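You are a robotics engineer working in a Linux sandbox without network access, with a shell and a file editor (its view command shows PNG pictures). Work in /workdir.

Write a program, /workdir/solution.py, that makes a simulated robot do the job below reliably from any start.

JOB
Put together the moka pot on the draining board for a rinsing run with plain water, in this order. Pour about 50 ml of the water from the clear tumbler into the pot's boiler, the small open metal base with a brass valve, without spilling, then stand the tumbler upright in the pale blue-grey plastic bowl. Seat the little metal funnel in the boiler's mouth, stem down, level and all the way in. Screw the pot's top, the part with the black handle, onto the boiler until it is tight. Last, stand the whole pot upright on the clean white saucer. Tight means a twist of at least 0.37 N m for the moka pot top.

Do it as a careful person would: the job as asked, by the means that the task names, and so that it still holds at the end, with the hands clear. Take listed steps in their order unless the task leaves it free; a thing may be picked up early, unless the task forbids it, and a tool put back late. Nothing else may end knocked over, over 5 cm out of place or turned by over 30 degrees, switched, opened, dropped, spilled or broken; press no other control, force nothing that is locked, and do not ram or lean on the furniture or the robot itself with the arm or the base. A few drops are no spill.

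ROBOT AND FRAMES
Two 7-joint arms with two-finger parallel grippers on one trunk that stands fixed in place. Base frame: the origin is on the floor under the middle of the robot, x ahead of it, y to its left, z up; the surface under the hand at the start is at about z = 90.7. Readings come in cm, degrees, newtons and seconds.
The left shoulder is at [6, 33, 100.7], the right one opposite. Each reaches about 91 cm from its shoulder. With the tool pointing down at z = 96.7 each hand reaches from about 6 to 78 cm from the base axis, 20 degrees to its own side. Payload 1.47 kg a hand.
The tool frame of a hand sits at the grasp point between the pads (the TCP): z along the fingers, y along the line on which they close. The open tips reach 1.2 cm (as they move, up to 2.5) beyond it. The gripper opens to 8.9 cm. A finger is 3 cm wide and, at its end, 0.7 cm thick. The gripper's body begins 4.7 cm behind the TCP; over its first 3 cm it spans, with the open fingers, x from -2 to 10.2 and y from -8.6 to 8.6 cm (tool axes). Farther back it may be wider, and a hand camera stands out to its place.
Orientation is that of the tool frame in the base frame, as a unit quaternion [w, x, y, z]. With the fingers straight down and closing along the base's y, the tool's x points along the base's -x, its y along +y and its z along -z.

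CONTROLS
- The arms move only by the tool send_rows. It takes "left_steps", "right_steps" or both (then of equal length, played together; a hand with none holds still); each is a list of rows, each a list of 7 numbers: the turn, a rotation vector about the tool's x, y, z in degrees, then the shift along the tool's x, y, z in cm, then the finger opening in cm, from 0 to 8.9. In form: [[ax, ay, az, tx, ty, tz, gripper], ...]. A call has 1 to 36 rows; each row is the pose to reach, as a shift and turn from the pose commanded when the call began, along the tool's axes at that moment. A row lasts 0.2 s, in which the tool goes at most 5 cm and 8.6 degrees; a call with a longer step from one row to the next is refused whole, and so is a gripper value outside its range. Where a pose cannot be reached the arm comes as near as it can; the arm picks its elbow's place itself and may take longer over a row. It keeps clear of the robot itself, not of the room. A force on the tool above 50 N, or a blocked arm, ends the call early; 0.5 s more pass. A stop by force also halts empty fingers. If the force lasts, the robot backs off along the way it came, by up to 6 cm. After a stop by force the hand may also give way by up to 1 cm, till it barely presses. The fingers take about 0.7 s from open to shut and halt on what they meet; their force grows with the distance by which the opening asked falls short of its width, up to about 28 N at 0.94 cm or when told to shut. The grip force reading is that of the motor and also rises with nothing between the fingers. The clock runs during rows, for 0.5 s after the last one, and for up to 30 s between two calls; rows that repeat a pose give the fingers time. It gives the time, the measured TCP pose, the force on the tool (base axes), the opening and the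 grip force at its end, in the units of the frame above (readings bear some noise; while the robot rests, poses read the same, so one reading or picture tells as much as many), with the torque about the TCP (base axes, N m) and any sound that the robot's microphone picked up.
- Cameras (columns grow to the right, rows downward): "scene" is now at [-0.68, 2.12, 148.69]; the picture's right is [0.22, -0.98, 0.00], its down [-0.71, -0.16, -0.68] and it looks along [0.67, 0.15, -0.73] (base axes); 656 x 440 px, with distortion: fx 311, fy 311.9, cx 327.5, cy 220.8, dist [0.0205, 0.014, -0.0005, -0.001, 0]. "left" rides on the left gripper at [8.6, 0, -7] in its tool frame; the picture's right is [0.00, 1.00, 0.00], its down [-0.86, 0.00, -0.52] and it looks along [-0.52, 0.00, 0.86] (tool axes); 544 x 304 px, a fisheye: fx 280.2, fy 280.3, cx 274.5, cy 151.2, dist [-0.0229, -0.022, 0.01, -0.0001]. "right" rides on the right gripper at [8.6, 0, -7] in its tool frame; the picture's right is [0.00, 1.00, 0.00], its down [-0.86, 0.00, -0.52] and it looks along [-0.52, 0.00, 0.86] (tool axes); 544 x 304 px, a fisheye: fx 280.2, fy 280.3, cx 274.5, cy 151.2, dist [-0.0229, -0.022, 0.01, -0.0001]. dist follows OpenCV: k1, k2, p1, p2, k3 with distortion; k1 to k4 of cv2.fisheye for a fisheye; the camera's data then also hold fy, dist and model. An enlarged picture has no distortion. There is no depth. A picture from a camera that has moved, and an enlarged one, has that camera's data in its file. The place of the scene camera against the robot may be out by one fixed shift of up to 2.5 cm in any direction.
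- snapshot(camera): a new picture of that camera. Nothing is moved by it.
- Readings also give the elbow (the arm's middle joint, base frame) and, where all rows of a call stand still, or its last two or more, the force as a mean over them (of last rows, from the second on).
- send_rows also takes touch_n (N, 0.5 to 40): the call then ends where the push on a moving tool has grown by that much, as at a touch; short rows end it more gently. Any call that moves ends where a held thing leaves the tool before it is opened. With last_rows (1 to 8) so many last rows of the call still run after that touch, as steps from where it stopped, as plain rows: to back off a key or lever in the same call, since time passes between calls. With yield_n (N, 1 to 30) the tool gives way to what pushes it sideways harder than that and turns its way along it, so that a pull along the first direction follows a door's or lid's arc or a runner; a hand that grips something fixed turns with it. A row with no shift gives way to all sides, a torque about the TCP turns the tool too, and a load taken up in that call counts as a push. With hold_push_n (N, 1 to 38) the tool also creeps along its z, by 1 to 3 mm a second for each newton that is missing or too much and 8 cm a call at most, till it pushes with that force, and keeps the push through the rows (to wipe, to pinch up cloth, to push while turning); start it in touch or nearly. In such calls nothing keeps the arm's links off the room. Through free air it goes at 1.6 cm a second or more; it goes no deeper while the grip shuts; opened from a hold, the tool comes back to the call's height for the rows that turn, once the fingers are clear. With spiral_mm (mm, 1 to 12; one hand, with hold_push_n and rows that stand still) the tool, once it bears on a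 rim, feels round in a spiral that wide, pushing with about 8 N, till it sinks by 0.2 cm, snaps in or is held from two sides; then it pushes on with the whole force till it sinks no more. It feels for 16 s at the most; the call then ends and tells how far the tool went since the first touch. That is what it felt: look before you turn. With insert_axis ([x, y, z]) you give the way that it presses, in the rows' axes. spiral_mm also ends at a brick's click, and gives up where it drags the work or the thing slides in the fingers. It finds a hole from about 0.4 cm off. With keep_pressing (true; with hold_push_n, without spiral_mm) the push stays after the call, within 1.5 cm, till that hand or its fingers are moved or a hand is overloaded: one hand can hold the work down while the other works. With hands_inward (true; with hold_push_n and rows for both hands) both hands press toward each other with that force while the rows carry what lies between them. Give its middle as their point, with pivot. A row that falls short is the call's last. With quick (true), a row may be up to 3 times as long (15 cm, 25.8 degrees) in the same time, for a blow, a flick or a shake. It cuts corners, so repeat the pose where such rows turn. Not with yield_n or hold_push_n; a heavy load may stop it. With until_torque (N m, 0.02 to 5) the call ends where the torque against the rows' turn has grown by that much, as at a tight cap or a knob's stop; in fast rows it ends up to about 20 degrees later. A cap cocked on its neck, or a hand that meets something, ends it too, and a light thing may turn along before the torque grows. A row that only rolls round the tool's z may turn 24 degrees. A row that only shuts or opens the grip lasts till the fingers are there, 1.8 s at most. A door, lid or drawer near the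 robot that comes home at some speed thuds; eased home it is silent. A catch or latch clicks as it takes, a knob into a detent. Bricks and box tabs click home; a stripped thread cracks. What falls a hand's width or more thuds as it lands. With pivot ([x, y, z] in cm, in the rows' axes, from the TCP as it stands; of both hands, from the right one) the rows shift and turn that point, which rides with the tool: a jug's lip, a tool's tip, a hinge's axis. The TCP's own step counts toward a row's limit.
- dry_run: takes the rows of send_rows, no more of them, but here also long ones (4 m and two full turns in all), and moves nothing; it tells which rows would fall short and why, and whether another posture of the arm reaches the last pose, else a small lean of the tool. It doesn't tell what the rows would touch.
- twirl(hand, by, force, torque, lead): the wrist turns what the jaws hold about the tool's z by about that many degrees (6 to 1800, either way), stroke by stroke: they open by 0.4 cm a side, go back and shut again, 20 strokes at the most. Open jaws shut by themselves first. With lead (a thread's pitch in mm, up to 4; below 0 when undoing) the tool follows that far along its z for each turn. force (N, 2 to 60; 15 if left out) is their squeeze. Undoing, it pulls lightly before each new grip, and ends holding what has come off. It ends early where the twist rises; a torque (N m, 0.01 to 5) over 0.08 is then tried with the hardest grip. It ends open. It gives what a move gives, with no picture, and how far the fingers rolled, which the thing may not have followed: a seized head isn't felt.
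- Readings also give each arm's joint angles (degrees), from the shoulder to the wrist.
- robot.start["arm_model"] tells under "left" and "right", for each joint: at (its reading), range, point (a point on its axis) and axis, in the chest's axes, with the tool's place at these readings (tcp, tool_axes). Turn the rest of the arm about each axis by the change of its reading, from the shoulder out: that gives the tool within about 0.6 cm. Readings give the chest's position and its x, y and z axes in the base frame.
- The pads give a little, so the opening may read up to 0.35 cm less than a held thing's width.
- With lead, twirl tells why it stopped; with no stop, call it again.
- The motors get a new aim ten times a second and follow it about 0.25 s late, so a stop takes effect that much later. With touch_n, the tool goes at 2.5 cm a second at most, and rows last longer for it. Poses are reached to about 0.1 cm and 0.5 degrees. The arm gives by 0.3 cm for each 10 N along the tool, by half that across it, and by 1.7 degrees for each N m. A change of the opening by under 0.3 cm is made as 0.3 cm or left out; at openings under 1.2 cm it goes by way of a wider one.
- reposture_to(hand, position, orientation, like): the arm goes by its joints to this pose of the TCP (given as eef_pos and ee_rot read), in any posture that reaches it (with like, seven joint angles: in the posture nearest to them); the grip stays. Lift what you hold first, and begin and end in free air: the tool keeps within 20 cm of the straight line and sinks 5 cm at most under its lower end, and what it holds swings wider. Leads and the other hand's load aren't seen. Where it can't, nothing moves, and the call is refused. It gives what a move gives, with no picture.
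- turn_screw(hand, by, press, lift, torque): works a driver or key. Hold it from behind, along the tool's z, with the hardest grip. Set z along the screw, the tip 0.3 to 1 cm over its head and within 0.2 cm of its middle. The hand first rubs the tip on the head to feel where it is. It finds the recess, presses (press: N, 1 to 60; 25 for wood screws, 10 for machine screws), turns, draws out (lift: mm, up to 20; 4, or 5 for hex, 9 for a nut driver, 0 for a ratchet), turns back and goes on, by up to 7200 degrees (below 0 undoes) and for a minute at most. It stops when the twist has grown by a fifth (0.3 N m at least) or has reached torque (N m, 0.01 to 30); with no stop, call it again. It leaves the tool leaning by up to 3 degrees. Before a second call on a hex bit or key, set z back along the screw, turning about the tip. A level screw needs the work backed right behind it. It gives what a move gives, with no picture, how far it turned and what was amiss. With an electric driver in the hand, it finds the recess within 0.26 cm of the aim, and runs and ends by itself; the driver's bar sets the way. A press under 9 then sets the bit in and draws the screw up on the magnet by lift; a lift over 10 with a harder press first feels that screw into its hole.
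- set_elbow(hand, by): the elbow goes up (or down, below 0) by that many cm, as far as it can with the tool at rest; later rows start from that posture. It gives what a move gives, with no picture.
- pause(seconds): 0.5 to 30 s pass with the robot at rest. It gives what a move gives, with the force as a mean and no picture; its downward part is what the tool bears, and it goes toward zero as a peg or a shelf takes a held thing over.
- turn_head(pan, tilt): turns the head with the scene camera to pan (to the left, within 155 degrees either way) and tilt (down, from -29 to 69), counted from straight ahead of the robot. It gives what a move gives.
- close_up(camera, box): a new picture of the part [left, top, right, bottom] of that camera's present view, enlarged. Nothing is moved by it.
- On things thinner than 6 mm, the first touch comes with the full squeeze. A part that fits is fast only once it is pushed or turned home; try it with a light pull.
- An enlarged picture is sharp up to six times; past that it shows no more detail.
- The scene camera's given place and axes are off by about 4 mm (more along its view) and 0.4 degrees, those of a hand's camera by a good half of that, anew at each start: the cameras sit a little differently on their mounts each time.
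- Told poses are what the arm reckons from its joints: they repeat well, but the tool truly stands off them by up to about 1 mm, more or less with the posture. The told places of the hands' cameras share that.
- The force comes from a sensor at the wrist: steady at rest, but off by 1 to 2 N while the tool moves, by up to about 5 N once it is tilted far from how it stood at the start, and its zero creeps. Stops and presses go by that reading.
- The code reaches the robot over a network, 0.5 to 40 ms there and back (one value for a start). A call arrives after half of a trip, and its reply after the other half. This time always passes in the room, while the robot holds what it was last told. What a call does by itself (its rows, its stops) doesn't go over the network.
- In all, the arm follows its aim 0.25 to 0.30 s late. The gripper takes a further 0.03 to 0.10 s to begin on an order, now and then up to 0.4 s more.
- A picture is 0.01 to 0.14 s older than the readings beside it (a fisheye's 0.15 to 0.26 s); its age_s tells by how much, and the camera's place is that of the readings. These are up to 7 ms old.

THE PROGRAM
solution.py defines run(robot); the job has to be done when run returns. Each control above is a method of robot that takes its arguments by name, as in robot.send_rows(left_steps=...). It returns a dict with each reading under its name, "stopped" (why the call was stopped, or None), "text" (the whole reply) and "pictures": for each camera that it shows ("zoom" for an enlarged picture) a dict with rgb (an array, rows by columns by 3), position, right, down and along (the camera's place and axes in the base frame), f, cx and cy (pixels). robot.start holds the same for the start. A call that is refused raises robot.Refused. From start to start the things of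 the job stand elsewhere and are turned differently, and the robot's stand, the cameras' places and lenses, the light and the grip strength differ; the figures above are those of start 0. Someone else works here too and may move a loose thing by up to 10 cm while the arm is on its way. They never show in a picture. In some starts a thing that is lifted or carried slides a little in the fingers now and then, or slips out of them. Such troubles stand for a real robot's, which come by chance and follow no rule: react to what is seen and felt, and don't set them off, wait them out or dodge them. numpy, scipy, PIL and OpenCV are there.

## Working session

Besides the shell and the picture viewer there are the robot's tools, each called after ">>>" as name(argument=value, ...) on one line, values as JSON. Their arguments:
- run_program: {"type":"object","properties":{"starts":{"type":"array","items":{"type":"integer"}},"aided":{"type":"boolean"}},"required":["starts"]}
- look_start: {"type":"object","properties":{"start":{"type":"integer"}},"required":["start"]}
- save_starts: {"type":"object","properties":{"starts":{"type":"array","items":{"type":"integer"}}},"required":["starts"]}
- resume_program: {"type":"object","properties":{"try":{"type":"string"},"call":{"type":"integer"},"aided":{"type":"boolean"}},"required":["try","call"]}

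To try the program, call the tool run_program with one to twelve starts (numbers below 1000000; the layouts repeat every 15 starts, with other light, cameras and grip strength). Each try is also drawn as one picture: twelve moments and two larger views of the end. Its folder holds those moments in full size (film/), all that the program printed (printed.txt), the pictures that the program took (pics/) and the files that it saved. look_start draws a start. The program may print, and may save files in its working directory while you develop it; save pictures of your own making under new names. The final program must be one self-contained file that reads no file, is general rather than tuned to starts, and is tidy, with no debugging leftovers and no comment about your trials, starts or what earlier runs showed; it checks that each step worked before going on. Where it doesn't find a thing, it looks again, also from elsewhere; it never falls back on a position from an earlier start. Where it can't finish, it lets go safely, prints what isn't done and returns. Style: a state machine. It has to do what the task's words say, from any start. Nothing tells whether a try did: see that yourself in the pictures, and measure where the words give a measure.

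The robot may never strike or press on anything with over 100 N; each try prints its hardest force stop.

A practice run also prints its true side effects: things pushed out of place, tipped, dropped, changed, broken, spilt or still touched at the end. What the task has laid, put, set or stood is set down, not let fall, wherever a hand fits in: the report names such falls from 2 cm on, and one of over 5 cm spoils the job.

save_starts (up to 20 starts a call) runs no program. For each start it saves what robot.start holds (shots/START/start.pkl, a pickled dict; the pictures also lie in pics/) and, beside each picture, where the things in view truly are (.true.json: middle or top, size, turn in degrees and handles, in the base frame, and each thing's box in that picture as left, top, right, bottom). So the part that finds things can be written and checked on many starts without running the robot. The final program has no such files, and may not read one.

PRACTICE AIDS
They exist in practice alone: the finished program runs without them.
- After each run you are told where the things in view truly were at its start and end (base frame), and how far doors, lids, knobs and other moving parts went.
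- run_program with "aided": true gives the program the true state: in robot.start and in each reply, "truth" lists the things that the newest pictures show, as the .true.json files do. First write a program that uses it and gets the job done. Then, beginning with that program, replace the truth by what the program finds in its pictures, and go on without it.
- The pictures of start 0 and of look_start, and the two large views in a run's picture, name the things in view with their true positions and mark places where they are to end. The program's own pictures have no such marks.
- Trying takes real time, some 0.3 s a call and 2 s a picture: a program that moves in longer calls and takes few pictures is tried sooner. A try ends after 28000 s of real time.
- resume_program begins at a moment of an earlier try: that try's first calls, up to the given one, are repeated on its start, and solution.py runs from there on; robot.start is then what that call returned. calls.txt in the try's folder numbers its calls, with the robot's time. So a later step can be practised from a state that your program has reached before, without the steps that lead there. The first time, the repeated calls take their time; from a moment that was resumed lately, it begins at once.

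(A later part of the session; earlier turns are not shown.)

```bash
cd /workdir/dev; cat src/35_eyes.py src/40_hands.py
```

```text
# ---------------------------------------------------------------- finding things

@dataclass
class Sighting:
    """A fit of a thing's outline, with the axes of the tool and the camera's ray to the outline."""
    thing: Thing
    tool_axes: np.ndarray
    ray: np.ndarray

    def at_height(self, z):
        foot = self.thing.foot
        return replace(self.thing, foot=foot + self.ray * (z - foot[2]) / self.ray[2])


class Eyes:
    """Finds and measures things with the hands' cameras."""
    FIELD = np.array([31.0, -42.0]), np.array([83.0, 47.0])
    LEAST = {'bowl': 0.5, 'saucer': 0.42, 'tumbler': 0.38, 'pot': 0.5, 'top': 0.5,
             'base': 0.5, 'boiler': 0.55, 'funnel': 0.6}

    # How far each held thing is likely to move in the fingers: ahead, sideways, down (cm) and about them (degrees).
    PLAY = {'tumbler': (0.5, 0.1, 0.5, 2.0, 5.0, 0.01), 'top': (0.15, 0.1, 0.4, 5.0, 2.0, 1.0),
            'funnel': (0.2, 0.1, 0.3, 4.0, 3.0, 0.01)}
    PLAY.update(pot=PLAY['top'], boiler=PLAY['funnel'], base=PLAY['funnel'])

    def __init__(self, link):
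        self.link = link
        self.errors = {'left': np.zeros(3), 'right': np.zeros(3)}

    def develop(self, arm, data):
        """The picture with the camera's place put right and the hand's own fingers blanked."""
        pose, half = arm.pose, arm.reading('opening') / 2
        picture = Picture(data, pose.axes @ self.errors[arm.side])
        tip = 2.7 - 1.3 * (2 * half / WIDE) ** 3
        for side in (-1, 1):
            corners = [(x, side * (half + y), z) for x in (-1.65, 1.65)
                       for y, z in ((-0.2, tip), (1.0, tip), (-0.2, -4.0), (3.5, -4.0), (1.9, -1.0))]
            picture.hide(pose.at + np.array(corners) @ pose.axes.T)
        return picture

    def look(self, arm):
        self.link('pause', seconds=0.5)
        return self.develop(arm, self.link('snapshot', camera=arm.side)['pictures'][arm.side])

    def enlarge(self, arm, middle, half):
        half = float(np.clip(half, 45, 150))
        u, v = np.clip(middle, half, [543 - half, 303 - half]).tolist()
        reply = self.link('close_up', camera=arm.side, box=[u - half, v - half, u + half, v + half])
        return self.develop(arm, reply['pictures']['zoom'])

    def overview(self, arm):
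        """Pictures of all that the camera sees: enlarged, plain, and with the fingers shut to see behind them."""
        arm.grip(0.0)
        behind = self.look(arm)
        arm.grip(WIDE)
        whole = self.look(arm)
        return [self.enlarge(arm, (u, 110), 110) for u in (172, 372)] + [whole, behind]

    @staticmethod
    def rule_out(scores, low, cell, name, others):
        """Clears the places of a likeness map at which the thing would stand in another."""
        places = np.asarray(low) + cell * np.indices(scores.shape).transpose(1, 2, 0)
        for other in others:
            scores[np.linalg.norm(places - other.foot[:2], axis=-1) < SIZE[name][0] + SIZE[other.name][0] - 2.0] = 0
        return places

    def survey(self, views, names, known):
        """Those of the named things that show in the overviews; one seen before counts more near its last place."""
        (low, high), cell, found = self.FIELD, 0.14, {}
        for name in (name for name in self.LEAST if name in names):
            maps = [likeness(view, SIGNS[name], low, high, on_board([0, 0])[2], cell) for view in views]
            scores = np.mean([cv2.dilate(scores, np.ones((5, 5))) for scores in maps], axis=0)
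            places = self.rule_out(scores, low, cell, name, found.values())
            if name in known:
                scores -= 0.15 * (np.linalg.norm(places - known[name].foot[:2], axis=-1) > 12.0)
            score, place = peak(scores, low, cell)
            note('survey', name, score, place)  #D
            if score > self.LEAST[name]:
                foot = on_board(place)
                found[name] = Thing(name, foot, handle_heading([view[2] for view in views], foot, name))
        return found

    def spot(self, picture, known, others, within):
        """Where a thing shows best near its known place, or None."""
        cell, low = 0.12, known.foot[:2] - within
        scores = np.max([likeness([picture], SIGNS[known.name], low, low + 2 * within, known.foot[2] + off, cell)
                         for off in (-0.25, 0.0, 0.25)], axis=0)
        nearby = [other for other in others if apart(other.foot, known.foot) > 2.5]
        places = self.rule_out(scores, low, cell, known.name, nearby)
        scores -= 0.1 * (np.linalg.norm(places - known.foot[:2], axis=-1) > 1.5)
        score, place = peak(scores, low, cell)
        note('spot', known.name, score, place - known.foot[:2])  #D
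        return known.foot + on_board(place) - on_board(known.foot) if score > self.LEAST[known.name] else None

    def still_there(self, arm, known, others):
        picture = self.look(arm)
        quality = trace(picture, OUTLINE[known.name], known.foot, spin((known.handle or 0.0) * UP),
                        [0.15, 0.15, 0.1, 0.01, 0.01, 0.01], 0.25)[2]
        note('outline', known.name, quality)  #D
        if quality > (0.38 if known.name == 'saucer' else 0.55):
            return True
        foot = self.spot(picture, known, others, 11.0)
        return foot is not None and apart(foot, known.foot) < 1.0

    def sight(self, arm, known, others):
        """Fits a thing's outline in an enlarged picture; None if it isn't seen."""
        picture, name = self.look(arm), known.name
        foot = self.spot(picture, known, others, 11.0)
        if foot is None:
            return None
        ring = OUTLINE[name][0]
        outline = picture.pixels(foot + replace(ring, radius=ring.radius + 1.0).points(24)[0])
        zoom = self.enlarge(arm, (outline.min(0) + outline.max(0)) / 2, np.ptp(outline, axis=0).max() / 2)
        handle = handle_heading([picture], foot, name)
        spread = [0.3, 0.3, 0.3, 0.01, 0.01, 0.01 if handle is None else 5.0]
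        leeway = 0.015 if self.errors[arm.side].any() else 0.075
        fitted, axes, quality = narrow_down(zoom, OUTLINE[name], foot, spin((handle or 0.0) * UP), spread, leeway)
        note('fit', name, quality, fitted - foot)  #D
        if quality < 0.25 or abs(fitted[2] - foot[2]) > 1.5:
            return None
        ray = fitted + ring.height * UP - zoom.eye
        return Sighting(Thing(name, fitted, None if handle is None else bearing(axes[:, 0])),
                        arm.pose.axes, ray / np.linalg.norm(ray))

    def measure(self, arm, known, others):
        """Where a thing stands exactly; None if it isn't seen."""
        sighting = self.sight(arm, known, others)
        if sighting is None:
            return None
        return sighting.at_height(known.foot[2] + on_board(sighting.thing.foot)[2] - on_board(known.foot)[2])

    def calibrate(self, arm, sightings):
        """Works out how far a camera sits off its told place, from sightings of one thing from opposite sides."""
        def misses(unknown):
            offs = [seen.thing.foot + seen.tool_axes @ unknown[:3] - on_board(unknown[3:]) for seen in sightings]
            return np.concatenate([off - 0.85 * (off @ seen.ray) * seen.ray for off, seen in zip(offs, sightings)])

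        error = self.errors[arm.side] + least_squares(misses, [0, 0, 0, *sightings[0].thing.foot[:2]]).x[:3]
        note('calibrated', arm.side, error)  #D
        if np.linalg.norm(error[:2]) > 0.9:
            raise Trouble(f'the {sightings[0].thing.name} is seen at two places')
        self.errors[arm.side] = error

    def check_load(self, arm):
        """Measures how the load sits in the fingers now; returns the picture with the thing's foot and axis in it."""
        picture, pose, load = self.look(arm), arm.pose, arm.load
        rings, play, frame = HELD[load.name], np.array(self.PLAY[load.name]), pose.axes @ FLIP
        inside = picture.in_frame(pose.at, frame)
        believed = FLIP @ load.foot, spin(swing(UP, FLIP @ load.axis)) @ spin((load.handle or 0.0) * UP)
        fits = [trace(inside, rings, *start, play / 2, 0.1) for start in (believed, search(inside, rings, *believed, play))]
        foot, axes, quality = fits[int(fits[1][2] > fits[0][2] + 0.03)]
        note('held', load.name, 'q', [fits[0][2], fits[1][2]], 'low', foot + rings[-1].height * axes[:, 2] - believed[0] - rings[-1].height * believed[1][:, 2], 'turn', swing(believed[1][:, 2], axes[:, 2]))  #D
        if quality < 0.35:
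            return picture, load.carried(pose).foot, pose.axes @ load.axis
        axis = FLIP @ axes[:, 2] if np.linalg.norm(swing(FLIP @ axes[:, 2], load.axis)) > 2.0 else load.axis
        arm.load = replace(load, axis=axis, foot=FLIP @ (foot + rings[-1].height * axes[:, 2]) - rings[-1].height * axis)
        return picture, pose.at + frame @ foot, frame @ axes[:, 2]

    def water(self, arm):
        """The water in the upright tumbler in the hand, in ml."""
        for _ in range(2):
            self.link('pause', seconds=1.0)
            level = water_level(*self.check_load(arm))
            if level is not None:
                return volume_at(level)
        raise Trouble('no water can be seen in the tumbler')


# ---------------------------------------------------------------- planning and handling

@dataclass(frozen=True)
class Hold:
    """How a thing is taken: the TCP's height over its foot, and the openings before, asked and expected."""
    height: float
    before: float
    asked: float
    width: float


FROM_ABOVE = {'boiler': Hold(6.6, 7.2, 4.3, 4.95), 'base': Hold(6.6, 7.2, 4.3, 4.95),
              'funnel': Hold(6.55, 7.0, 0.0, 4.6), 'tumbler': Hold(7.8, WIDE, 0.0, 7.85),
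              'top': Hold(6.0, WIDE, 0.0, 7.1), 'pot': Hold(6.0 + TOP_SEAT, WIDE, 0.0, 7.1)}

# The tumbler is poured from a grip that comes in aslant and stays a little short of its axis.
FROM_SIDE = Hold(5.6, WIDE, 0.0, 7.6)
SIDE_PITCH, SIDE_SHORT = 62.0, 0.9


class Hands:
    """Both arms, what they know of the things on the board, and the moves that all steps share."""

    def __init__(self, robot):
        self.link = Link(robot)
        self.left, self.right = self.arms = Arm(self.link, 'left'), Arm(self.link, 'right')
        self.eyes = Eyes(self.link)
        self.things = {}

    def holder(self, name):
        return next((arm for arm in self.arms if arm.load and arm.load.name == name), None)

    def besides(self, *names):
        return [thing for name, thing in self.things.items() if name not in names and not self.holder(name)]

    def sits_in(self, name, other):
        return not self.holder(name) and apart(self.things[name].foot, self.things[other].foot) < 2.0

    # ---- choosing poses

    def merit(self, arm, poses, balls, *ignored, least=0.4):
        """How good poses are: None if out of reach or too tight, else the more room the better."""
        if not arm.reaches(*poses):
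            return None
        room = clearance(poses, balls, self.besides(*ignored))
        return min(room, 3.0) - 0.4 * intrusion(poses, balls) if room >= least else None

    @staticmethod
    def backed_off(pose):
        """Where an open hand comes from and goes back to."""
        return pose.shifted(-8.0 * heading(pose.psi) + 4.0 * UP if pose.pitch > 40 else 7.0 * UP)

    def way_in(self, pose):
        return [self.backed_off(pose), *steps(self.backed_off(pose), [pose], 2.5)]

    def grasp_from_above(self, arm, thing, pitch=0.0):
        hold = FROM_ABOVE[thing.name]
        at = thing.foot + hold.height * UP
        outward = arm.outward(at)
        if thing.handle is None:
            headings = np.arange(-150, 151, 15) + outward
        else:
            headings = [outward + wrap(thing.handle + turn - outward) for turn in (180, 0, 144, 216, 36, -36)]
        under = [other.name for other in self.besides() if apart(other.foot, thing.foot) < 2.0]
        options = []
        for psi in headings:
            grasp = Pose(at, psi, pitch)
            merit = self.merit(arm, [grasp], hand_balls(hold.before), thing.name, *under)
            if merit is not None:
                spout_ahead = thing.handle is not None and abs(wrap(psi - thing.handle)) > 170
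                options.append((merit + spout_ahead - abs(psi - outward) / 200, grasp))
        return best(options)

    def grasp_from_side(self, thing, least=0.4):
        options = []
        for psi in range(-130, 91, 5):
            grasp = Pose(thing.foot + FROM_SIDE.height * UP - SIDE_SHORT * heading(psi), psi, SIDE_PITCH)
            merit = self.merit(self.left, self.way_in(grasp), hand_balls(WIDE), thing.name, least=least)
            if merit is not None:
                options.append((merit - abs(psi + 60) / 60, grasp))
        return best(options)

    def placement(self, arm, foot, *ignored):
        """The best pose in which the arm stands its load upright at foot, or None."""
        options, balls = [], arm.balls(WIDE)
        for turn in range(-150, 151, 15):
            pose = arm.load.standing(foot, arm.outward(foot) + turn)
            if pose.pitch < 40 or -120 <= arm.sign * turn <= 90:
                merit = self.merit(arm, self.way_in(pose), balls, *ignored)
                if merit is not None:
                    options.append((merit - abs(pose.psi - arm.pose.psi) / 100, pose))
        return best(options)

    def free_spot(self, name, liked, fits, roomy=6.0):
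        """A place between the things, near the liked one, at which the named thing fits its purpose."""
        thing = self.things[name]
        feet = np.array([other.foot[:2] for other in self.things.values()], np.float32)
        hull, spots = cv2.convexHull(feet), []
        for x in np.arange(max(37.0, feet[:, 0].min()), feet[:, 0].max() + 1, 1.0):
            for y in np.arange(feet[:, 1].min(), min(36.0, feet[:, 1].max() + 1), 1.0):
                if cv2.pointPolygonTest(hull, (float(x), float(y)), True) > -2.0:
                    foot = on_board([x, y])
                    room = clearance([Pose(foot, 0.0)], [(0, 0, 0, SIZE[name][0])], self.besides(name))
                    if room > 2.0:
                        spots.append((min(room, roomy) - apart(foot, liked) / 4, foot))
        for _, foot in sorted(spots, key=lambda spot: -spot[0]):
            if fits(Thing(name, foot, thing.handle)):
                return foot
        return None

    # ---- moving about

    def travel(self, arm, goal):
        """Goes to the goal, as high as the things in between ask for."""
        start, balls, things = arm.pose, arm.balls(), self.besides()
        for z in np.arange(101.5, 135.0):
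            ends = start.raised_to(z), goal.raised_to(z)
            way = [arm.leaned(pose) for pose in [ends[0], *steps(ends[0], ends[1:], 2.0)]]
            if clearance(way, balls, things) >= (1.2 if arm.load else 2.0):
                break
        arm.move(*ends, goal, stride=2.5 if arm.load else 4.5, eased=arm.load is not None)

    def park(self, arm):
        """Empties a hand and sends it off to its side."""
        if arm.load:
            self.set_aside(arm)
        at = np.array([30.0, arm.sign * 50.0, 122.0])
        if apart(arm.pose.at, at) > 1.0:
            self.travel(arm, Pose(at, -arm.sign * 10.0))

    def claim(self, arm):
        """Sends the other hand out of the way."""
        self.park(self.left if arm is self.right else self.right)

    # ---- looking

    @staticmethod
    def viewpoint(thing, psi):
        """A pose over a thing from which the hand's camera sees it past the fingers."""
        radius, height = SIZE[thing.name]
        return Pose(thing.foot + (height + 4.0 + 1.5 * radius) * UP - 3.5 * heading(psi), psi)

    def study(self, arm, name, view=None):
        """Measures a thing from the pose view(thing), and follows it if it has been moved; returns that pose."""
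        self.claim(arm)
        for _ in range(4):
            known = self.things[name]
            pose = view(known) if view else self.viewpoint(known, arm.outward(known.foot))
            if pose is None:
                raise Trouble(f'the {arm.side} hand cannot get at the {name}')
            self.travel(arm, pose)
            seen = self.eyes.measure(arm, known, self.besides(name))
            if seen is None:
                raise Trouble(f'the {name} is not where it was')
            self.things[name] = seen
            if apart(seen.foot, known.foot) < 1.2 and (seen.handle is None or abs(wrap(seen.handle - known.handle)) < 16):
                return pose
        raise Trouble(f'the {name} is seen at ever new places')

    def confirm(self, arm, name):
        if not self.eyes.still_there(arm, self.things[name], self.besides(name)):
            raise Trouble(f'the {name} has been moved')

    # ---- taking and putting

    def close_on(self, arm, name, grasp, hold):
        """Feels its way to the grasp and shuts the fingers on the thing."""
        self.confirm(arm, name)
        if arm.feel(grasp, 0.5, 4.0) > 0.3:
            raise Trouble(f'the hand touched something on its way to the {name}')
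        arm.move(grasp)
        self.eyes.debug(arm, 'at grasp')  #D
        width = arm.grip(hold.asked)
        if abs(width - hold.width) > 0.35:
            arm.grip(hold.before)
            raise Trouble(f'the fingers met {width:.1f} cm, not the {name}')
        arm.take_up(self.things[name])

    def lift(self, arm, by=1.5):
        arm.move(arm.pose.shifted(by * UP), stride=0.6, eased=True)
        self.eyes.debug(arm, 'lifted')  #D

    def take(self, arm, name, pitch=0.0):
        """Picks a thing up from above."""
        def view(thing):
            grasp = self.grasp_from_above(arm, thing, pitch)
            return grasp and self.viewpoint(thing, grasp.psi)

        hold = FROM_ABOVE[name]
        arm.grip(hold.before)
        psi = self.study(arm, name, view).psi
        thing = self.things[name]
        if thing.handle is not None:
            psi += wrap(10 * (thing.handle - psi)) / 10
        grasp = Pose(thing.foot + hold.height * UP, psi, pitch)
        arm.move(grasp.shifted(4.5 * UP), stride=2.5)
        self.close_on(arm, name, grasp, hold)
        self.lift(arm)

    def hover(self, arm, foot, psi, height):
        """Brings the load over foot, allowing for how it sits in the fingers now; returns the pose that stands it there."""
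        arm.move(arm.load.standing(foot + height * UP, psi), stride=1.5, eased=True)
        self.eyes.check_load(arm)
        pose = arm.load.standing(foot, psi)
        arm.move(pose.shifted(height * UP), stride=1.0)
        self.eyes.debug(arm, 'hover')  #D
        return pose

    def let_go(self, arm, foot):
        """Opens the fingers and notes that the load now stands at foot."""
        load, arm.load = arm.load, None
        self.things[load.name] = Thing(load.name, foot, load.carried(arm.pose).handle)
        arm.grip(FROM_ABOVE[load.name].before)

    def draw_back(self, arm):
        """Takes an open hand off what it has stood down."""
        pose = self.backed_off(arm.pose)
        arm.move(pose, pose.shifted(6.0 * UP * (pose.pitch > 40)), stride=2.0)

    def stand(self, arm, foot, psi, on=None):
        """Lowers the load from just above till it rests at foot, and takes the hand off it."""
        pose = self.hover(arm, foot, psi, 2.2)
        if on:
            self.confirm(arm, on)
        short = arm.feel(pose.shifted(-1.0 * UP), 0.12, 2.0)
        note('lower', arm.load.name, short - 1.0)  #D
        if abs(short - 1.0) > 0.6:
            raise Trouble(f'the {arm.load.name} did not come to rest where it should')
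        self.let_go(arm, foot)
        self.draw_back(arm)

    def put(self, arm, foot):
        psi = (self.placement(arm, foot) or arm.pose).psi
        self.travel(arm, arm.load.standing(foot + 2.2 * UP, psi))
        self.stand(arm, foot, psi)

    def set_aside(self, arm):
        """Stands the load down on the board, near where it was taken."""
        name = arm.load.name
        self.claim(arm)
        foot = self.free_spot(name, self.things[name].foot, lambda moved: self.placement(arm, moved.foot), 3.0)
        if foot is None:
            raise Trouble(f'there is no free place for the {name}')
        self.put(arm, foot)

    def shift(self, name, liked, fits):
        """Stands a thing at a free place that suits better, with a hand that reaches both."""
        for pitch in (0.0, 12.0, 24.0):
            for arm in self.arms:
                if not self.grasp_from_above(arm, self.things[name], pitch):
                    continue
                foot = self.free_spot(name, liked, lambda moved: fits(moved) and self.grasp_from_above(arm, moved, pitch))
                if foot is not None:
                    note('SHIFT', name, arm.side, pitch, self.things[name].foot, foot)  #D
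                    if arm.load:
                        self.set_aside(arm)
                        return self.shift(name, liked, fits)
                    self.take(arm, name, pitch)
                    return self.put(arm, foot)
        raise Trouble(f'the {name} cannot be stood where the hands can work on it')
```

```bash
cd /workdir/dev; cat src/50_job.py
```

```text
# ---------------------------------------------------------------- the job

WANTED_ML = 50.0
TWIST = 0.52
THREAD_TURN = 880.0

# The states at which the job's steps begin, and begin again after a trouble.
STEPS = {'calibrate': 'finding the things', 'clear_way': 'pouring 50 ml of water into the boiler',
         'stow_tumbler': 'standing the tumbler in the bowl', 'take_funnel': 'seating the funnel',
         'take_top': 'screwing the top on', 'tighten': 'tightening the top', 'serve': 'standing the pot on the saucer'}
TRIES = 6

# The places (x, y to the hand's side, z) and pitches from which the board is looked over, in turn.
LOOKOUTS = [(37.0, 17.0, 130.0, 46.0), (44.0, 24.0, 126.0, 36.0), (36.0, 14.0, 122.0, 52.0)]


class Job(Hands):
    """The state machine: each state does one thing, checks it and returns the next state."""

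    def __init__(self, robot):
        super().__init__(robot)
        self.step, self.troubles, self.looks = 'calibrate', [], 0
        self.full, self.lag, self.pours = None, 2.0, 0
        self.turned = 0.0

    def run(self, state='look_round'):
        while state:
            note('==', state, self.link.readings['time_s'])  #D
            if state in STEPS and state != self.step:
                self.step, self.troubles, self.looks = state, [], 0
            try:
                state = getattr(self, state)()
            except Trouble as trouble:
                note('TROUBLE', trouble)  #D
                self.eyes.debug(None, 'trouble')  #D
                self.troubles.append(str(trouble))
                state = 'recover' if len(self.troubles) < TRIES else 'give_up'

    # ---- troubles

    def back_off(self, arm):
        """Gets a hand clear of whatever it was at; tells whether it has lost what it held."""
        lost = arm.has_lost_load()
        if lost:
            thing, arm.load = arm.load.carried(arm.pose), None
            self.things[thing.name] = Thing(thing.name, on_board(thing.foot), thing.handle)
        if arm.load:
            pose = arm.pose.raised_to(min(arm.pose.at[2] + 5.0, 108.0))
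            arm.move(pose, replace(arm.load.standing(pose.at, pose.psi), at=pose.at), stride=1.5, eased=True)
        elif arm.pose.at[2] < 112.0:
            arm.grip(min(arm.reading('opening') + 2.0, WIDE))
            self.draw_back(arm)
        return lost

    def recover(self):
        """Tries the step again: at once after a first small trouble, else after a new look at everything."""
        lost = [self.back_off(arm) for arm in self.arms]
        if self.step != 'calibrate' and len(self.troubles) == 1 and not any(lost):
            return self.step
        for arm in sorted(self.arms, key=lambda arm: arm.load is not None):
            self.park(arm)
        return 'look_round'

    def give_up(self):
        """Stands down what is held, gets the hands clear and tells what is left to do."""
        for arm in self.arms:
            with suppress(Trouble):
                self.back_off(arm)
                self.park(arm)
            if arm.load:
                with suppress(Trouble):
                    arm.feel(arm.pose.shifted(-30.0 * UP), 0.3, 3.0)
                    self.let_go(arm, arm.load.carried(arm.pose).foot)
                    self.draw_back(arm)
        left = list(STEPS.values())[list(STEPS).index(self.step):]
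        print(f'Stopped because {self.troubles[-1]}. Not done: {"; ".join(left)}.')

    # ---- finding things

    def look_round(self):
        x, y, z, pitch = LOOKOUTS[self.looks % len(LOOKOUTS)]
        self.looks += 1
        views = []
        for arm in self.arms:
            self.travel(arm, Pose(np.array([x, arm.sign * y, z]), 0.0, pitch))
            views.append(self.eyes.overview(arm))
        if self.step == 'calibrate':
            names = ['bowl', 'saucer', 'tumbler', 'top', 'boiler', 'funnel']
        else:
            names = [thing.name for thing in self.besides() if thing.foot[2] < on_board(thing.foot)[2] + 0.2]
        self.things.update(self.eyes.survey(views, names, self.things))
        missing = [name for name in names if name not in self.things]
        if missing:
            raise Trouble(f'the {" and the ".join(missing)} could not be found')
        return self.step

    def calibrate(self):
        for arm in (self.right, self.left):
            self.claim(arm)
            funnel, sightings = self.things['funnel'], []
            for turn in (-90, 90):
                self.travel(arm, self.viewpoint(funnel, arm.outward(funnel.foot) + turn))
                sightings.append(self.eyes.sight(arm, funnel, self.besides('funnel')))
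            if None in sightings:
                raise Trouble('the funnel is not where it was')
            self.eyes.calibrate(arm, sightings)
        return 'clear_way'

    # ---- the water

    def workable(self, boiler):
        """Whether both hands can work on the boiler there, with room for the top's handle to go round."""
        above = boiler.foot + 15.0 * UP
        return (all(arm.reaches(Pose(above, arm.outward(above))) for arm in self.arms)
                and apart(boiler.foot, self.things['bowl'].foot) > 15.0)

    def make_workable(self, name):
        if not self.workable(self.things[name]):
            self.shift(name, (43.0, 5.0), self.workable)

    def clear_way(self):
        if self.left.load:
            self.set_aside(self.left)
        self.make_workable('boiler')
        self.study(self.left, 'boiler')
        if not self.workable(self.things['boiler']):
            raise Trouble('the boiler stands out of reach')
        return 'take_tumbler'

    def take_tumbler(self):
        arm = self.left
        arm.grip(WIDE)
        self.study(arm, 'tumbler')
        if self.grasp_from_side(self.things['tumbler']) is None:
            self.shift('tumbler', (45.0, 25.0), lambda moved: self.grasp_from_side(moved, 1.5))
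            self.study(arm, 'tumbler')
        grasp = self.grasp_from_side(self.things['tumbler'])
        if grasp is None:
            raise Trouble('there is no room to take the tumbler from the side')
        self.travel(arm, self.backed_off(grasp).shifted(6.0 * UP))
        arm.move(self.backed_off(grasp), stride=2.5)
        self.close_on(arm, 'tumbler', grasp, FROM_SIDE)
        self.lift(arm)
        return 'pour'

    def pouring(self, psi, tilt):
        """The pose that tilts the held tumbler with its lip just over the middle of the boiler's mouth."""
        load, (radius, height) = self.left.load, SIZE['tumbler']
        over = 0.6 + 2.5 / math.tan(math.radians(max(tilt, 15) + 3))
        where = self.things['boiler'].foot + (SIZE['boiler'][1] + over) * UP + 0.2 * heading(psi)
        upright = load.standing(where, psi).axes
        lip = load.foot + height * load.axis + radius * heading(psi) @ upright
        return Pose.of(where, spin(tilt * heading(psi + 90)) @ upright, psi).placing(lip, where)

    def pouring_heading(self, first, last):
        options = []
        for psi in range(-130, 61, 10):
            poses = [self.pouring(psi, tilt) for tilt in np.linspace(first, last, 4)]
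            poses.append(self.pouring(psi, 0).raised_to(poses[0].at[2] + 6.0))
            merit = self.merit(self.left, poses, self.left.balls(), 'boiler')
            if merit is not None:
                options.append((merit - abs(psi + 60) / 60, psi))
        if not options:
            raise Trouble('there is no room to pour')
        return best(options)

    def pour(self):
        """Tips the tumbler once, as far as should leave the right amount, while the right hand watches the boiler."""
        arm = self.left
        water = self.eyes.water(arm)
        self.full = self.full or water
        if self.full - water > WANTED_ML - 5.0:
            return 'stow_tumbler'
        if self.pours == 5:
            raise Trouble('the water does not run')
        if arm.slide() > 0.7:
            raise Trouble('the tumbler has slid in the fingers')
        first = tilt_keeping(water) - 9.0
        last = min(tilt_keeping(self.full - WANTED_ML) + self.lag, 88.0)
        psi = self.pouring_heading(first, last)
        self.travel(self.right, Pose(self.things['boiler'].foot + 27.0 * heading(-100) + 25.0 * UP, -100.0, -12.0))
        ready = self.pouring(psi, first).shifted(2.0 * UP)
        upright = self.pouring(psi, 0).raised_to(ready.at[2] + 4.0)
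        self.travel(arm, upright)
        arm.move(ready, stride=1.5, eased=True)
        self.eyes.check_load(arm)
        arm.move(self.pouring(psi, first), stride=1.0)
        self.eyes.debug(arm, 'ready')  #D
        self.confirm(self.right, 'boiler')
        tilts = [*np.linspace(first, last, 21)[1:], *[last] * 10, *np.linspace(last, first, 7)[1:]]
        poses = [self.pouring(psi, tilt) for tilt in tilts]
        self.pours += 1
        stopped = arm.follow(poses)
        self.eyes.debug(arm, 'poured')  #D
        arm.move(ready, upright, stride=1.5, eased=True)
        water = self.eyes.water(arm)
        if not stopped:
            reached = np.linalg.norm(swing(UP, poses[20].axes @ arm.load.axis))
            self.lag = float(np.clip(reached - tilt_keeping(water), 0.0, self.lag + 6.0))
        note('POUR', psi, 'full %.1f first %.1f last %.1f poured %.1f lag %.1f' % (self.full, first, last, self.full - water, self.lag), stopped)  #D
        return 'pour'

    def stow_tumbler(self):
        """Changes to a grip from above, which fits into the bowl, and stands the tumbler in it."""
        def view(bowl):
            pose = self.placement(arm, bowl.foot + TUMBLER_SEAT * UP, 'bowl')
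            return pose and pose.shifted(9.5 * UP)

        arm = self.left
        if arm.load and arm.pose.pitch > 40:
            self.set_aside(arm)
        if arm.load is None:
            self.study(arm, 'bowl')
            self.take(arm, 'tumbler', pitch=15.0)
        psi = self.study(arm, 'bowl', view).psi
        self.stand(arm, self.things['bowl'].foot + TUMBLER_SEAT * UP, psi)
        self.study(arm, 'tumbler')
        bowl = self.eyes.measure(arm, self.things['bowl'], [])
        if bowl is None or apart(bowl.foot, self.things['tumbler'].foot) > 2.5:
            raise Trouble('the tumbler does not stand in the bowl')
        return 'take_funnel'

    # ---- the funnel

    def take_funnel(self):
        funnel = self.things['funnel']
        if self.sits_in('funnel', 'boiler'):
            if funnel.foot[2] - self.things['boiler'].foot[2] < FUNNEL_SEAT + 1.0:
                return 'press_funnel'
        else:
            self.make_workable('boiler')
        if not self.holder('funnel'):
            arms = [arm for arm in (self.right, self.left) if self.grasp_from_above(arm, self.things['funnel'])]
            if not arms:
                raise Trouble('no hand can get at the funnel')
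            self.take(arms[0], 'funnel')
        return 'seat_funnel'

    def feel_for_mouth(self, arm, seat):
        """Pokes the held funnel at the likeliest places till its cup sinks into the boiler's mouth."""
        places = np.array([[x, y, 0.0] for x in np.linspace(-0.4, 0.4, 41) for y in np.linspace(-0.4, 0.4, 41)])
        belief = -0.5 * (places ** 2).sum(1) / 0.15 ** 2
        height = 2.4
        for _ in range(16):
            aim = seat.shifted(places[belief.argmax()])
            arm.follow([arm.pose.raised_to(seat.at[2] + height), aim.shifted(height * UP)])
            free = arm.force()
            arm.feel(aim.shifted(0.9 * UP), 0.06, 1.2)
            height = arm.pose.at[2] - seat.at[2]
            note('  poke', aim.at - seat.at, arm.pose.at - seat.at)  #D
            if height > 1.15:
                arm.send([[0, 0, 0, 0, 0, 0, arm.asked]] * 5, hold_push_n=2.0)
                note('     press', arm.pose.at - seat.at, arm.reading('mean force') - free)  #D
            if arm.pose.at[2] - seat.at[2] < max(1.15, height - 0.2):
                return
            push = (arm.reading('mean force') - free) * [1, 1, 0]
            ways = (seat.at + places - arm.pose.at) * [1, 1, 0]
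            lengths = np.linalg.norm(ways, axis=1) + 1e-6
            belief += ways @ push / lengths * 2.5 / max(1.0, np.linalg.norm(push) / 0.6)
            belief -= 3.0 * np.exp(-(lengths / 0.08) ** 4)
            height += 0.3
        raise Trouble("the funnel does not go into the boiler's mouth")

    def seat_funnel(self):
        def view(boiler):
            pose = self.placement(arm, boiler.foot + FUNNEL_SEAT * UP, 'boiler')
            return pose and pose.shifted(7.5 * UP - 3.5 * heading(pose.psi))

        arm = self.holder('funnel')
        psi = self.study(arm, 'boiler', view).psi
        foot = self.things['boiler'].foot + FUNNEL_SEAT * UP
        arm.move(arm.load.standing(foot + 6.0 * UP, psi), stride=1.5)
        seat = self.hover(arm, foot, psi, 3.0)
        self.feel_for_mouth(arm, seat)
        if not arm.feel(arm.pose.shifted((seat.at[2] - 0.3 - arm.pose.at[2]) * UP), 0.08, 2.0):
            raise Trouble('the funnel did not meet the boiler')
        note('funnel down', arm.pose.at - seat.at)  #D
        self.let_go(arm, foot)
        self.draw_back(arm)
        return 'press_funnel'

    def press_funnel(self):
        """Presses the funnel's rim with both fingertips, which also feel whether it lies flush on the boiler."""
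        def view(thing):
            grasp = self.grasp_from_above(arm, thing)
            return grasp and self.viewpoint(thing, grasp.psi)

        arm = min(self.arms, key=lambda arm: apart(arm.pose.at, self.things['boiler'].foot))
        self.things['base'] = replace(self.things['boiler'], name='base')
        try:
            psi = self.study(arm, 'base', view).psi
        finally:
            foot = self.things.pop('base').foot
        arm.grip(3.4)
        flange = Pose(foot + 8.15 * UP, psi)
        arm.move(flange.shifted(3.5 * UP), stride=2.0)
        proud = arm.feel(flange.shifted(-0.6 * UP), 0.1, 4.0 + 2.0 * len(self.troubles)) - 0.6
        note('flange', proud)  #D
        self.draw_back(arm)
        self.eyes.debug(arm, 'pressed')  #D
        if abs(proud) > 0.25:
            self.things['boiler'] = Thing('boiler', foot)
            self.things['funnel'] = Thing('funnel', foot + (FUNNEL_SEAT + max(proud, 0.0)) * UP)
            raise Trouble('the funnel does not lie flush on the boiler')
        self.things['base'] = Thing('base', foot)
        del self.things['funnel'], self.things['boiler']
        return 'take_top'

    # ---- the top

    def take_top(self):
        arm = self.right
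        if self.sits_in('top', 'base'):
            self.study(arm, 'top')
            self.things['base'] = Thing('base', on_board(self.things['top'].foot))
            return 'run_thread'
        self.make_workable('base')
        if arm.load is None:
            if not self.grasp_from_above(arm, self.things['top']):
                self.shift('top', (52.0, -8.0), lambda moved: self.grasp_from_above(arm, moved))
            self.take(arm, 'top')
        return 'set_top'

    def top_height(self):
        """How far the held top is over its place on the boiler."""
        arm = self.right
        return arm.load.carried(arm.pose).foot[2] - self.things['base'].foot[2] - TOP_SEAT

    def stroke(self):
        """Presses the top down and turns it as far as the wrist goes; only turns with its collar on the neck count."""
        arm = self.right
        turn = (arm.pose.psi - arm.outward(arm.pose.at) + arm.ROLL) / 3
        for _ in range(3):
            low = self.top_height() < 0.8
            stopped = arm.screw(turn, hold_push_n=12.0, until_torque=0.35, keep_pressing=True)
            note('stroke', turn, stopped, self.top_height(), arm.reading('torque')[2], arm.reading('contact_force'))  #D
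            self.turned += turn * low
        self.eyes.debug(arm, 'stroke')  #D
        if self.top_height() > 0.8:
            raise Trouble('the top sits cocked on the boiler')

    def leave_top(self):
        """Lets the top stand on the boiler, which may have been dragged a little."""
        arm = self.right
        foot = on_board(arm.load.carried(arm.pose).foot)
        self.things['base'] = Thing('base', foot)
        self.let_go(arm, foot + TOP_SEAT * UP)

    def set_top(self):
        def view(base):
            psi = arm.outward(base.foot) + arm.ROLL
            return arm.load.standing(base.foot + (TOP_SEAT + 5.5) * UP - 4.5 * heading(psi), psi)

        arm = self.right
        psi = self.study(arm, 'base', view).psi
        seat = self.hover(arm, self.things['base'].foot + TOP_SEAT * UP, psi, 3.0)
        if not arm.feel(seat.shifted(-0.4 * UP), 0.12, 3.0):
            raise Trouble('the top did not meet the boiler')
        note('top short', self.top_height())  #D
        self.turned = 0.0
        self.stroke()
        self.leave_top()
        return 'run_thread'

    def run_thread(self):
        """Turns the top on by one more stroke; after the last one, lifts it to feel that the boiler comes along."""
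        arm, top = self.right, self.things['top']
        at = top.foot + FROM_ABOVE['top'].height * UP
        limit = arm.outward(at) + arm.ROLL + 3.0
        psi = limit - min((limit - top.handle - turn) % 360 for turn in (180, 0, 144, 216, 36, -36))
        arm.move(Pose(at + 4.5 * UP, arm.pose.psi), stride=2.0)
        arm.roll_to(psi)
        empty = arm.borne()
        self.close_on(arm, 'top', Pose(at, psi), FROM_ABOVE['top'])
        self.stroke()
        if self.turned < THREAD_TURN:
            self.leave_top()
            return 'run_thread'
        top = arm.load.carried(arm.pose)
        self.lift(arm, 3.0)
        note('pot weight', arm.borne() - empty)  #D
        if arm.borne() - empty < 2.0:
            raise Trouble('the thread did not catch')
        arm.load = arm.as_taken = replace(arm.load, name='pot', foot=arm.load.foot - TOP_SEAT * arm.load.axis)
        self.things['pot'] = Thing('pot', on_board(top.foot), top.handle)
        del self.things['top'], self.things['base']
        return 'tighten'

    def tighten(self):
        """Holds the pot up by its top and twists it against the left hand, which takes the boiler from the side."""
        arm, helper = self.right, self.left
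        if arm.load is None:
            self.take(arm, 'pot')
        self.claim(arm)
        foot, side = on_board([46.0, -3.0]) + 18.0 * UP, -55.0
        hold = Pose(foot + 1.3 * UP - 0.8 * heading(side), side, 90.0)
        before = hold.shifted(-11.0 * heading(side))
        helper.grip(WIDE)
        psi = next(turn for turn in np.arange(-arm.ROLL + 110, arm.ROLL, 5) + arm.outward(foot)
                   if 45 <= (side + 180 - turn - arm.load.handle) % 360 <= 200)
        self.travel(arm, arm.load.standing(foot, psi))
        self.travel(helper, before)
        self.hover(arm, foot, psi, 0.0)
        self.eyes.debug(helper, 'pot side')  #D
        if helper.feel(hold, 0.5, 4.0) > 0.3:
            raise Trouble('the left hand touched something on its way to the boiler')
        slack = arm.reading('torque')[2] - helper.reading('torque')[2]
        width, twist = helper.grip(0.0), 0.0
        if abs(width - 6.85) > 0.5:
            raise Trouble(f'the left fingers met {width:.1f} cm, not the boiler')
        log = []  #D
        while twist < TWIST and psi - arm.pose.psi < 100:
            if arm.screw(float(np.clip((TWIST - twist) / 0.055, 3.0, 8.0))):
                raise Trouble('the wrist was stopped')
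            twist = (arm.reading('torque')[2] - helper.reading('torque')[2] - slack) / 2
            log.append('%d:%.2f' % (psi - arm.pose.psi, twist))  #D
        note('TWIST', width, *log)  #D
        helper.grip(WIDE)
        helper.move(before, stride=2.5)
        self.park(helper)
        if twist < TWIST:
            raise Trouble('the top is still loose')
        return 'serve'

    def serve(self):
        def view(saucer):
            """A pose beside the saucer, from which the camera sees it past the pot."""
            options = []
            for psi in np.arange(-150, 151, 15) + arm.outward(saucer.foot):
                pose = arm.load.standing(saucer.foot + POT_SEAT * UP, psi)
                for turn in (-90, 90):
                    beside = pose.shifted(3.5 * UP + 12.0 * heading(psi + turn))
                    merit = self.merit(arm, [pose, beside], arm.balls(WIDE), 'saucer')
                    if merit is not None:
                        options.append((merit - abs(psi - arm.pose.psi) / 200 - apart(beside.at, (45, 0)) / 10, beside))
            return best(options)

        arm = self.right
        if arm.load is None:
            self.take(arm, 'pot')
        psi = self.study(arm, 'saucer', view).psi
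        foot = self.things['saucer'].foot + POT_SEAT * UP
        self.travel(arm, arm.load.standing(foot + 3.0 * UP, psi))
        self.stand(arm, foot, psi, on='saucer')
        self.study(arm, 'pot', lambda pot: self.viewpoint(pot, psi).shifted(3.0 * UP + 2.5 * heading(psi)))
        self.confirm(arm, 'saucer')
        if apart(self.things['saucer'].foot, self.things['pot'].foot) > 1.5:
            raise Trouble('the pot does not stand in the middle of the saucer')
        self.park(arm)
        return None
```

```bash
cd /workdir/dev; cat src/90_aided.py src/95_run.py nt.sh vt.py; ls /workdir; ls /workdir/runs | tail -5
```

```text
import json, builtins
def note(*a):
    f_ = lambda x: ('%.2f' % x) if isinstance(x, (float, np.floating)) else '[' + ' '.join('%.2f' % v for v in np.ravel(x)) + ']' if isinstance(x, (np.ndarray, list, tuple)) and not isinstance(x, str) else str(x)
    with open('notes.txt', 'a') as f: builtins.print(*map(f_, a), file=f)
_call = Link.__call__
LOG, STATE = [], {'tag': '', 'truth': None, 'n': 0}
def _logged(self, control, **k):
    r = _call(self, control, **k); STATE['n'] += 1
    sound = [l for l in r['text'].split('\n') if 'sound' in l or 'hear' in l]
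    if sound or (r.get('stopped') and 'by as much as was asked' not in r['stopped']): note('   !', r.get('time_s'), control, (r.get('stopped') or '')[:150], *sound)
    with open('calls.jsonl', 'a') as f: f.write(json.dumps(dict(c=control, n=STATE['n'], o={a: b for a, b in k.items() if 'steps' not in a}, **{a: b for a, b in r.items() if a not in ('pictures', 'truth', 'arm_model', 'text')})) + '\n')
    if control in ('snapshot', 'close_up'):
        side = k['camera']; R = self.readings; arm = {a.side: a for a in STATE['job'].arms}.get(side)
        if control == 'snapshot': STATE['truth'] = r.get('truth')
        LOG.append(dict(tag=STATE['tag'], kind=control, n=STATE['n'], side=side, at=R.get(side + '_eef_pos'), rot=R.get(side + '_ee_rot'), opening=R.get(side + '_opening'), time=R['time_s'],
                        truth=r.get('truth') if control == 'snapshot' else None, known=STATE.get('known'), err=arm and STATE['job'].eyes.errors[side].tolist(),
                        load=arm and arm.load and [arm.load.name, arm.load.foot.tolist(), arm.load.axis.tolist(), arm.load.handle]))
        json.dump(LOG, open('log.json', 'w'))
    return r
Link.__call__ = _logged
TRUE = {'tumbler': 'tumbler', 'bowl': 'small plastic bowl', 'boiler': 'moka pot boiler', 'funnel': 'moka pot funnel',
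        'top': 'moka pot top', 'saucer': 'saucer'}
def true_thing(truth, name):
    if name in ('base', 'pot'):
        t = true_thing(truth, {'base': 'boiler', 'pot': 'top'}[name])
        return t and Thing(name, t.foot - TOP_SEAT * UP * (name == 'pot'), t.handle)
    T = {t['name']: t for t in truth or []}
    if name == 'bowl' and 'suds bowl' in T: return Thing(name, np.array(T['suds bowl']['top']) - .3 * UP)
    if name == 'top' and TRUE[name] not in T and 'moka pot lid' in T: return Thing(name, np.array(T['moka pot lid']['centre']) - 7.7 * UP, -90.)
    if TRUE[name] not in T: return None
    t = T[TRUE[name]]; c = np.array(t['centre'], float)
    c[2] = (c[2] + sum(t['foot_top_z']) / 2) / 2 - {'top': 3.47}.get(name, SIZE[name][1] / 2)
    if name == 'top':
        c -= 1.3 * heading(t['yaw'])
        if 'moka pot lid' in T: c[:2] = (c[:2] + T['moka pot lid']['centre'][:2]) / 2
        return Thing(name, c, t['yaw'])
    return Thing(name, c)
def _wrap_eyes():
    E = dict(vars(Eyes))
    def tagged(name, tag):
        def f(s, arm, *a):
            STATE['tag'] = tag + (' ' + a[0].name if a else ''); STATE['known'] = a and a[0].foot.tolist()
            r = E[name](s, arm, *a)
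            if a:
                t = true_thing(STATE['truth'], a[0].name)
                if t and apart(t.foot, a[0].foot) > 1.5: note('   MOVED', t.name, a[0].foot, t.foot, 'hand', arm.side, arm.reading('eef_pos'), 't', s.link.readings['time_s'])
                if name == 'measure': note('MEASURE', a[0].name, arm.side, r and t and r.foot - t.foot, r and t and r.handle and wrap(r.handle - t.handle), 'FAILED' if r is None else '')
                if name == 'still_there' and not r: note('NOT THERE', a[0].name, t and t.foot - a[0].foot)
            return r
        setattr(Eyes, name, f)
    tagged('overview', 'survey'); tagged('still_there', 'confirm'); tagged('measure', 'measure'); tagged('sight', 'sight'); tagged('check_load', 'held')
    def debug(s, arm, tag):
        STATE['tag'] = tag
        if arm is None:
            for c in ('left', 'right', 'scene'): s.link('snapshot', camera=c)
            return
        truth = s.link('snapshot', camera=arm.side).get('truth')
        if not arm.load or not truth: return
        n = {'pot': 'top', 'base': 'boiler'}.get(arm.load.name, arm.load.name); t = true_thing(truth, n)
        tt = [x for x in truth if x['name'] == TRUE[n]]
        if not tt: note('   held not listed', n); return
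        pose = arm.pose; h = {'top': 3.47}.get(n, SIZE[n][1] / 2)
        c = pose.axes.T @ (t.foot + h * UP - pose.at); e = arm.load.foot + arm.load.axis * (h + 4.55 * (arm.load.name == 'pot'))
        note('HAND', tag, n, c - e, 'tilt', tt[0]['tilt'], 'expected', round(math.degrees(math.acos(min(1, (pose.axes @ arm.load.axis)[2])))), 'w', arm.reading('opening'), 't', s.link.readings['time_s'], 'call', STATE['n'])
    Eyes.debug = debug
_wrap_eyes()


def run(robot):
    job = Job(robot)
    STATE['job'] = job  #D
    job.run()
#!/bin/bash
# compact notes: nt.sh run
grep -v "^survey\|^level" $1/notes.txt | awk '/^spot/{s=$0; next} /^fit/{f=$0; next} /^outline/{o=$0; next} /^MEASURE/{split(s,a," "); split(f,b," "); print $0, "s",a[3],"q",b[3],"dz",b[6]; f=""; next} /^NOT THERE/{print $0, s, o; next} {print}' | sed 's/ None / /; s/expected/exp/' | cut -c1-${2:-170}
import sys,json,glob,os,time
sys.path.insert(0,'/workdir/dev')
from logs import entries
from PIL import Image
src=''.join(open('/workdir/dev/src/'+f).read() for f in ('10_motion.py','20_vision.py','30_water.py','35_eyes.py','40_hands.py','50_job.py','90_aided.py'))
exec(src)
def note(*a): pass
def load(f):
    p=json.load(open(f.replace('.png','.json'))); p['rgb']=np.array(Image.open(f).convert('RGB')); return p
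def pose_of(e): return Pose.of(e['at'],Rotation.from_quat(np.roll(e['rot'],-1)).as_matrix(),0)
def arm_of(e): return type('A',(),dict(pose=pose_of(e),side=e['side'],reading=lambda k:e['opening'],load=e.get('load') and isinstance(e['load'],list) and Load(e['load'][0],np.array(e['load'][1]),np.array(e['load'][2]),e['opening'],e['load'][3])))
def pic_of(e):
    E=Eyes(None); E.errors[e['side']]=np.array(e.get('err') or [0,0,0.]); return E.develop(arm_of(e),load(e['pic']))
def draw(pic,rings,foot,axes,img=None,col=(0,255,0)):
    if img is None: img=np.ascontiguousarray(np.clip(pic.rgb-8,0,255).astype(np.uint8))
    for r in rings:
        for u,v in pic.pixels(foot+r.points(60)[0]@axes.T):
            if abs(u)<2000 and abs(v)<2000: cv2.circle(img,(int(round(u)),int(round(v))),1,col,-1)
    return img
np.set_printoptions(precision=2,suppress=True,linewidth=200)
def peaks(scores, low, cell, count):
    scores, found, gap = scores.copy(), [], round(2.0 / cell)
    for _ in range(count):
        i, j = np.unravel_index(scores.argmax(), scores.shape)
        found.append((float(scores[i, j]), np.asarray(low) + cell * np.array([i, j])))
        scores[max(0, i - gap):i + gap + 1, max(0, j - gap):j + gap + 1] = -1
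    return found
dev
pics
runs
shots
solution.py
start0
024_start55
024_start58
024_start59
025_start49
025_start58
```

```bash
cd /workdir; bash dev/nt.sh runs/025_start49 150; cat runs/025_start49/printed.txt | tail -20
```

```text
== look_round 0.00
== calibrate 23.20
calibrated right [0.04 -0.08 0.14]
calibrated left [-0.04 -0.03 0.08]
== clear_way 63.70
MEASURE boiler left [0.10 0.08 0.04]  s 0.82 q 0.88 dz -0.09]
== take_tumbler 67.90
MEASURE tumbler left [0.04 0.18 0.00]  s 0.97 q 0.81 dz -0.05]
HAND lifted tumbler [0.07 0.10 0.12] tilt 0 exp 0 w 7.64 t 88.10 call 64
== pour 88.10
held tumbler q [0.58 0.60] low [-0.06 -0.02 -0.17] turn [-0.20 0.16 0.37]
held tumbler q [0.57 0.56] low [0.04 0.05 -0.06] turn [-0.86 0.42 1.61]
HAND ready tumbler [0.04 0.08 -0.09] tilt 47 exp 47 w 7.64 t 106.70 call 75
HAND poured tumbler [0.07 0.13 -0.10] tilt 46 exp 47 w 7.64 t 115.60 call 79
held tumbler q [0.58 0.59] low [-0.03 -0.07 0.00] turn [-0.19 0.34 0.35]
POUR -80 full 102.0 first 47.2 last 69.1 poured 48.8 lag 2.3 None
== pour 123.80
held tumbler q [0.59 0.58] low [-0.01 -0.00 0.00] turn [-0.16 0.17 0.31]
== stow_tumbler 126.50
held tumbler q [0.57 0.58] low [0.01 0.01 0.03] turn [-0.24 -0.13 0.46]
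HAND hover tumbler [0.14 0.04 -0.04] tilt 1 exp 0 w 7.64 t 141.70 call 99
lower tumbler -0.17
MEASURE bowl left [0.05 0.14 -0.11]  s 0.77 q 0.67 dz -0.13]
MEASURE tumbler left [0.02 0.10 -0.00]  s 0.98 q 0.81 dz -0.04]
HAND lifted tumbler [0.08 0.07 0.03] tilt 0 exp 0 w 7.91 t 170.10 call 124
MEASURE bowl left [0.11 0.11 0.02]  s 0.80 q 0.63 dz -0.26]
held tumbler q [0.19 0.20] low [0.06 0.00 -0.03] turn [-0.40 -0.43 0.11]
HAND hover tumbler [-0.02 0.06 0.02] tilt 1 exp 0 w 7.91 t 182.30 call 137
lower tumbler 0.09
MEASURE tumbler left [0.04 0.12 -0.08]  s 0.60 q 0.79 dz 0.04]
MEASURE bowl left [0.03 0.15 -0.11]  s 0.66 q 0.66 dz -0.13]
== take_funnel 195.00
MEASURE funnel right [0.03 0.11 0.06]  s 0.98 q 0.96 dz -0.00]
HAND lifted funnel [-0.04 0.02 0.04] tilt 1 exp 0 w 4.67 t 215.30 call 169
== seat_funnel 215.30
MEASURE boiler right [0.10 0.10 0.04]  s 0.85 q 0.93 dz -0.12]
held funnel q [0.50 0.52] low [-0.01 0.11 0.05] turn [0.11 -0.34 -0.00]
HAND hover funnel [-0.03 0.12 0.10] tilt 1 exp 0 w 4.67 t 227.60 call 182
  poke [0.00 0.00 0.00] [0.01 -0.05 0.96]
funnel down [-0.02 -0.03 0.58]
== press_funnel 240.20
MEASURE base right [0.12 0.08 0.04]  s 0.71 q 0.95 dz 0.10]
flange -0.03
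== take_top 257.10
MEASURE top right [-0.01 -0.03 0.06] 0.06  s 0.86 q 0.99 dz -0.06]
HAND lifted top [-0.02 0.01 0.03] tilt 0 exp 0 w 6.97 t 271.60 call 214
== set_top 271.60
MEASURE base right [0.16 0.13 0.04]  s 0.68 q 0.97 dz 0.11]
held top q [0.57 0.54] low [0.01 0.02 -0.16] turn [-1.04 -0.97 0.00]
HAND hover top [-0.00 0.04 0.03] tilt 2 exp 0 w 6.97 t 287.70 call 225
top short 0.36
stroke 108.11 0.32 0.06 [1.50 3.00 10.50]
stroke 108.11 0.24 0.05 [1.70 -0.20 11.40]
stroke 108.11 0.15 0.06 [0.20 -2.90 11.00]
HAND stroke top [0.02 -0.03 0.00] tilt 1 exp 0 w 6.97 t 303.60 call 230
== run_thread 304.90
stroke 108.06 -0.07 0.07 [0.80 -0.50 11.10]
stroke 108.06 -0.13 0.07 [1.90 -0.60 11.70]
stroke 108.06 -0.18 0.12 [-0.90 -2.00 11.10]
HAND stroke top [0.08 -0.01 -0.15] tilt 0 exp 0 w 6.97 t 328.20 call 245
== run_thread 329.50
stroke 83.97 -0.01 0.19 [1.70 -0.50 12.10]
stroke 83.97 -0.02 0.16 [3.30 -2.20 12.00]
stroke 83.97 -0.07 0.10 [-0.60 -2.00 12.00]
HAND stroke top [-0.04 -0.06 -0.04] tilt 0 exp 0 w 6.97 t 350.00 call 260
HAND lifted top [-0.05 -0.03 0.00] tilt 0 exp 0 w 6.97 t 353.60 call 264
pot weight 2.45
== tighten 356.60
held pot q [0.53 0.55] low [0.08 0.13 0.26] turn [0.39 0.49 0.00]
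HAND hover top [-0.18 0.06 0.27] tilt 0 exp 0 w 6.97 t 376.50 call 281
TWIST 6.81 7:0.36 9:0.43 12:0.46 15:0.46 18:0.63
== serve 396.80
MEASURE saucer right [-0.06 0.14 0.07]  s 0.67 q 0.62 dz -0.26]
held pot q [0.53 0.52] low [0.05 -0.05 -0.02] turn [-0.85 -0.25 0.00]
HAND hover top [-0.18 0.07 0.24] tilt 1 exp 0 w 6.97 t 410.00 call 308
lower pot 0.14
MEASURE pot right [0.03 0.08 0.11] 0.32  s 0.89 q 0.93 dz -0.09]
```

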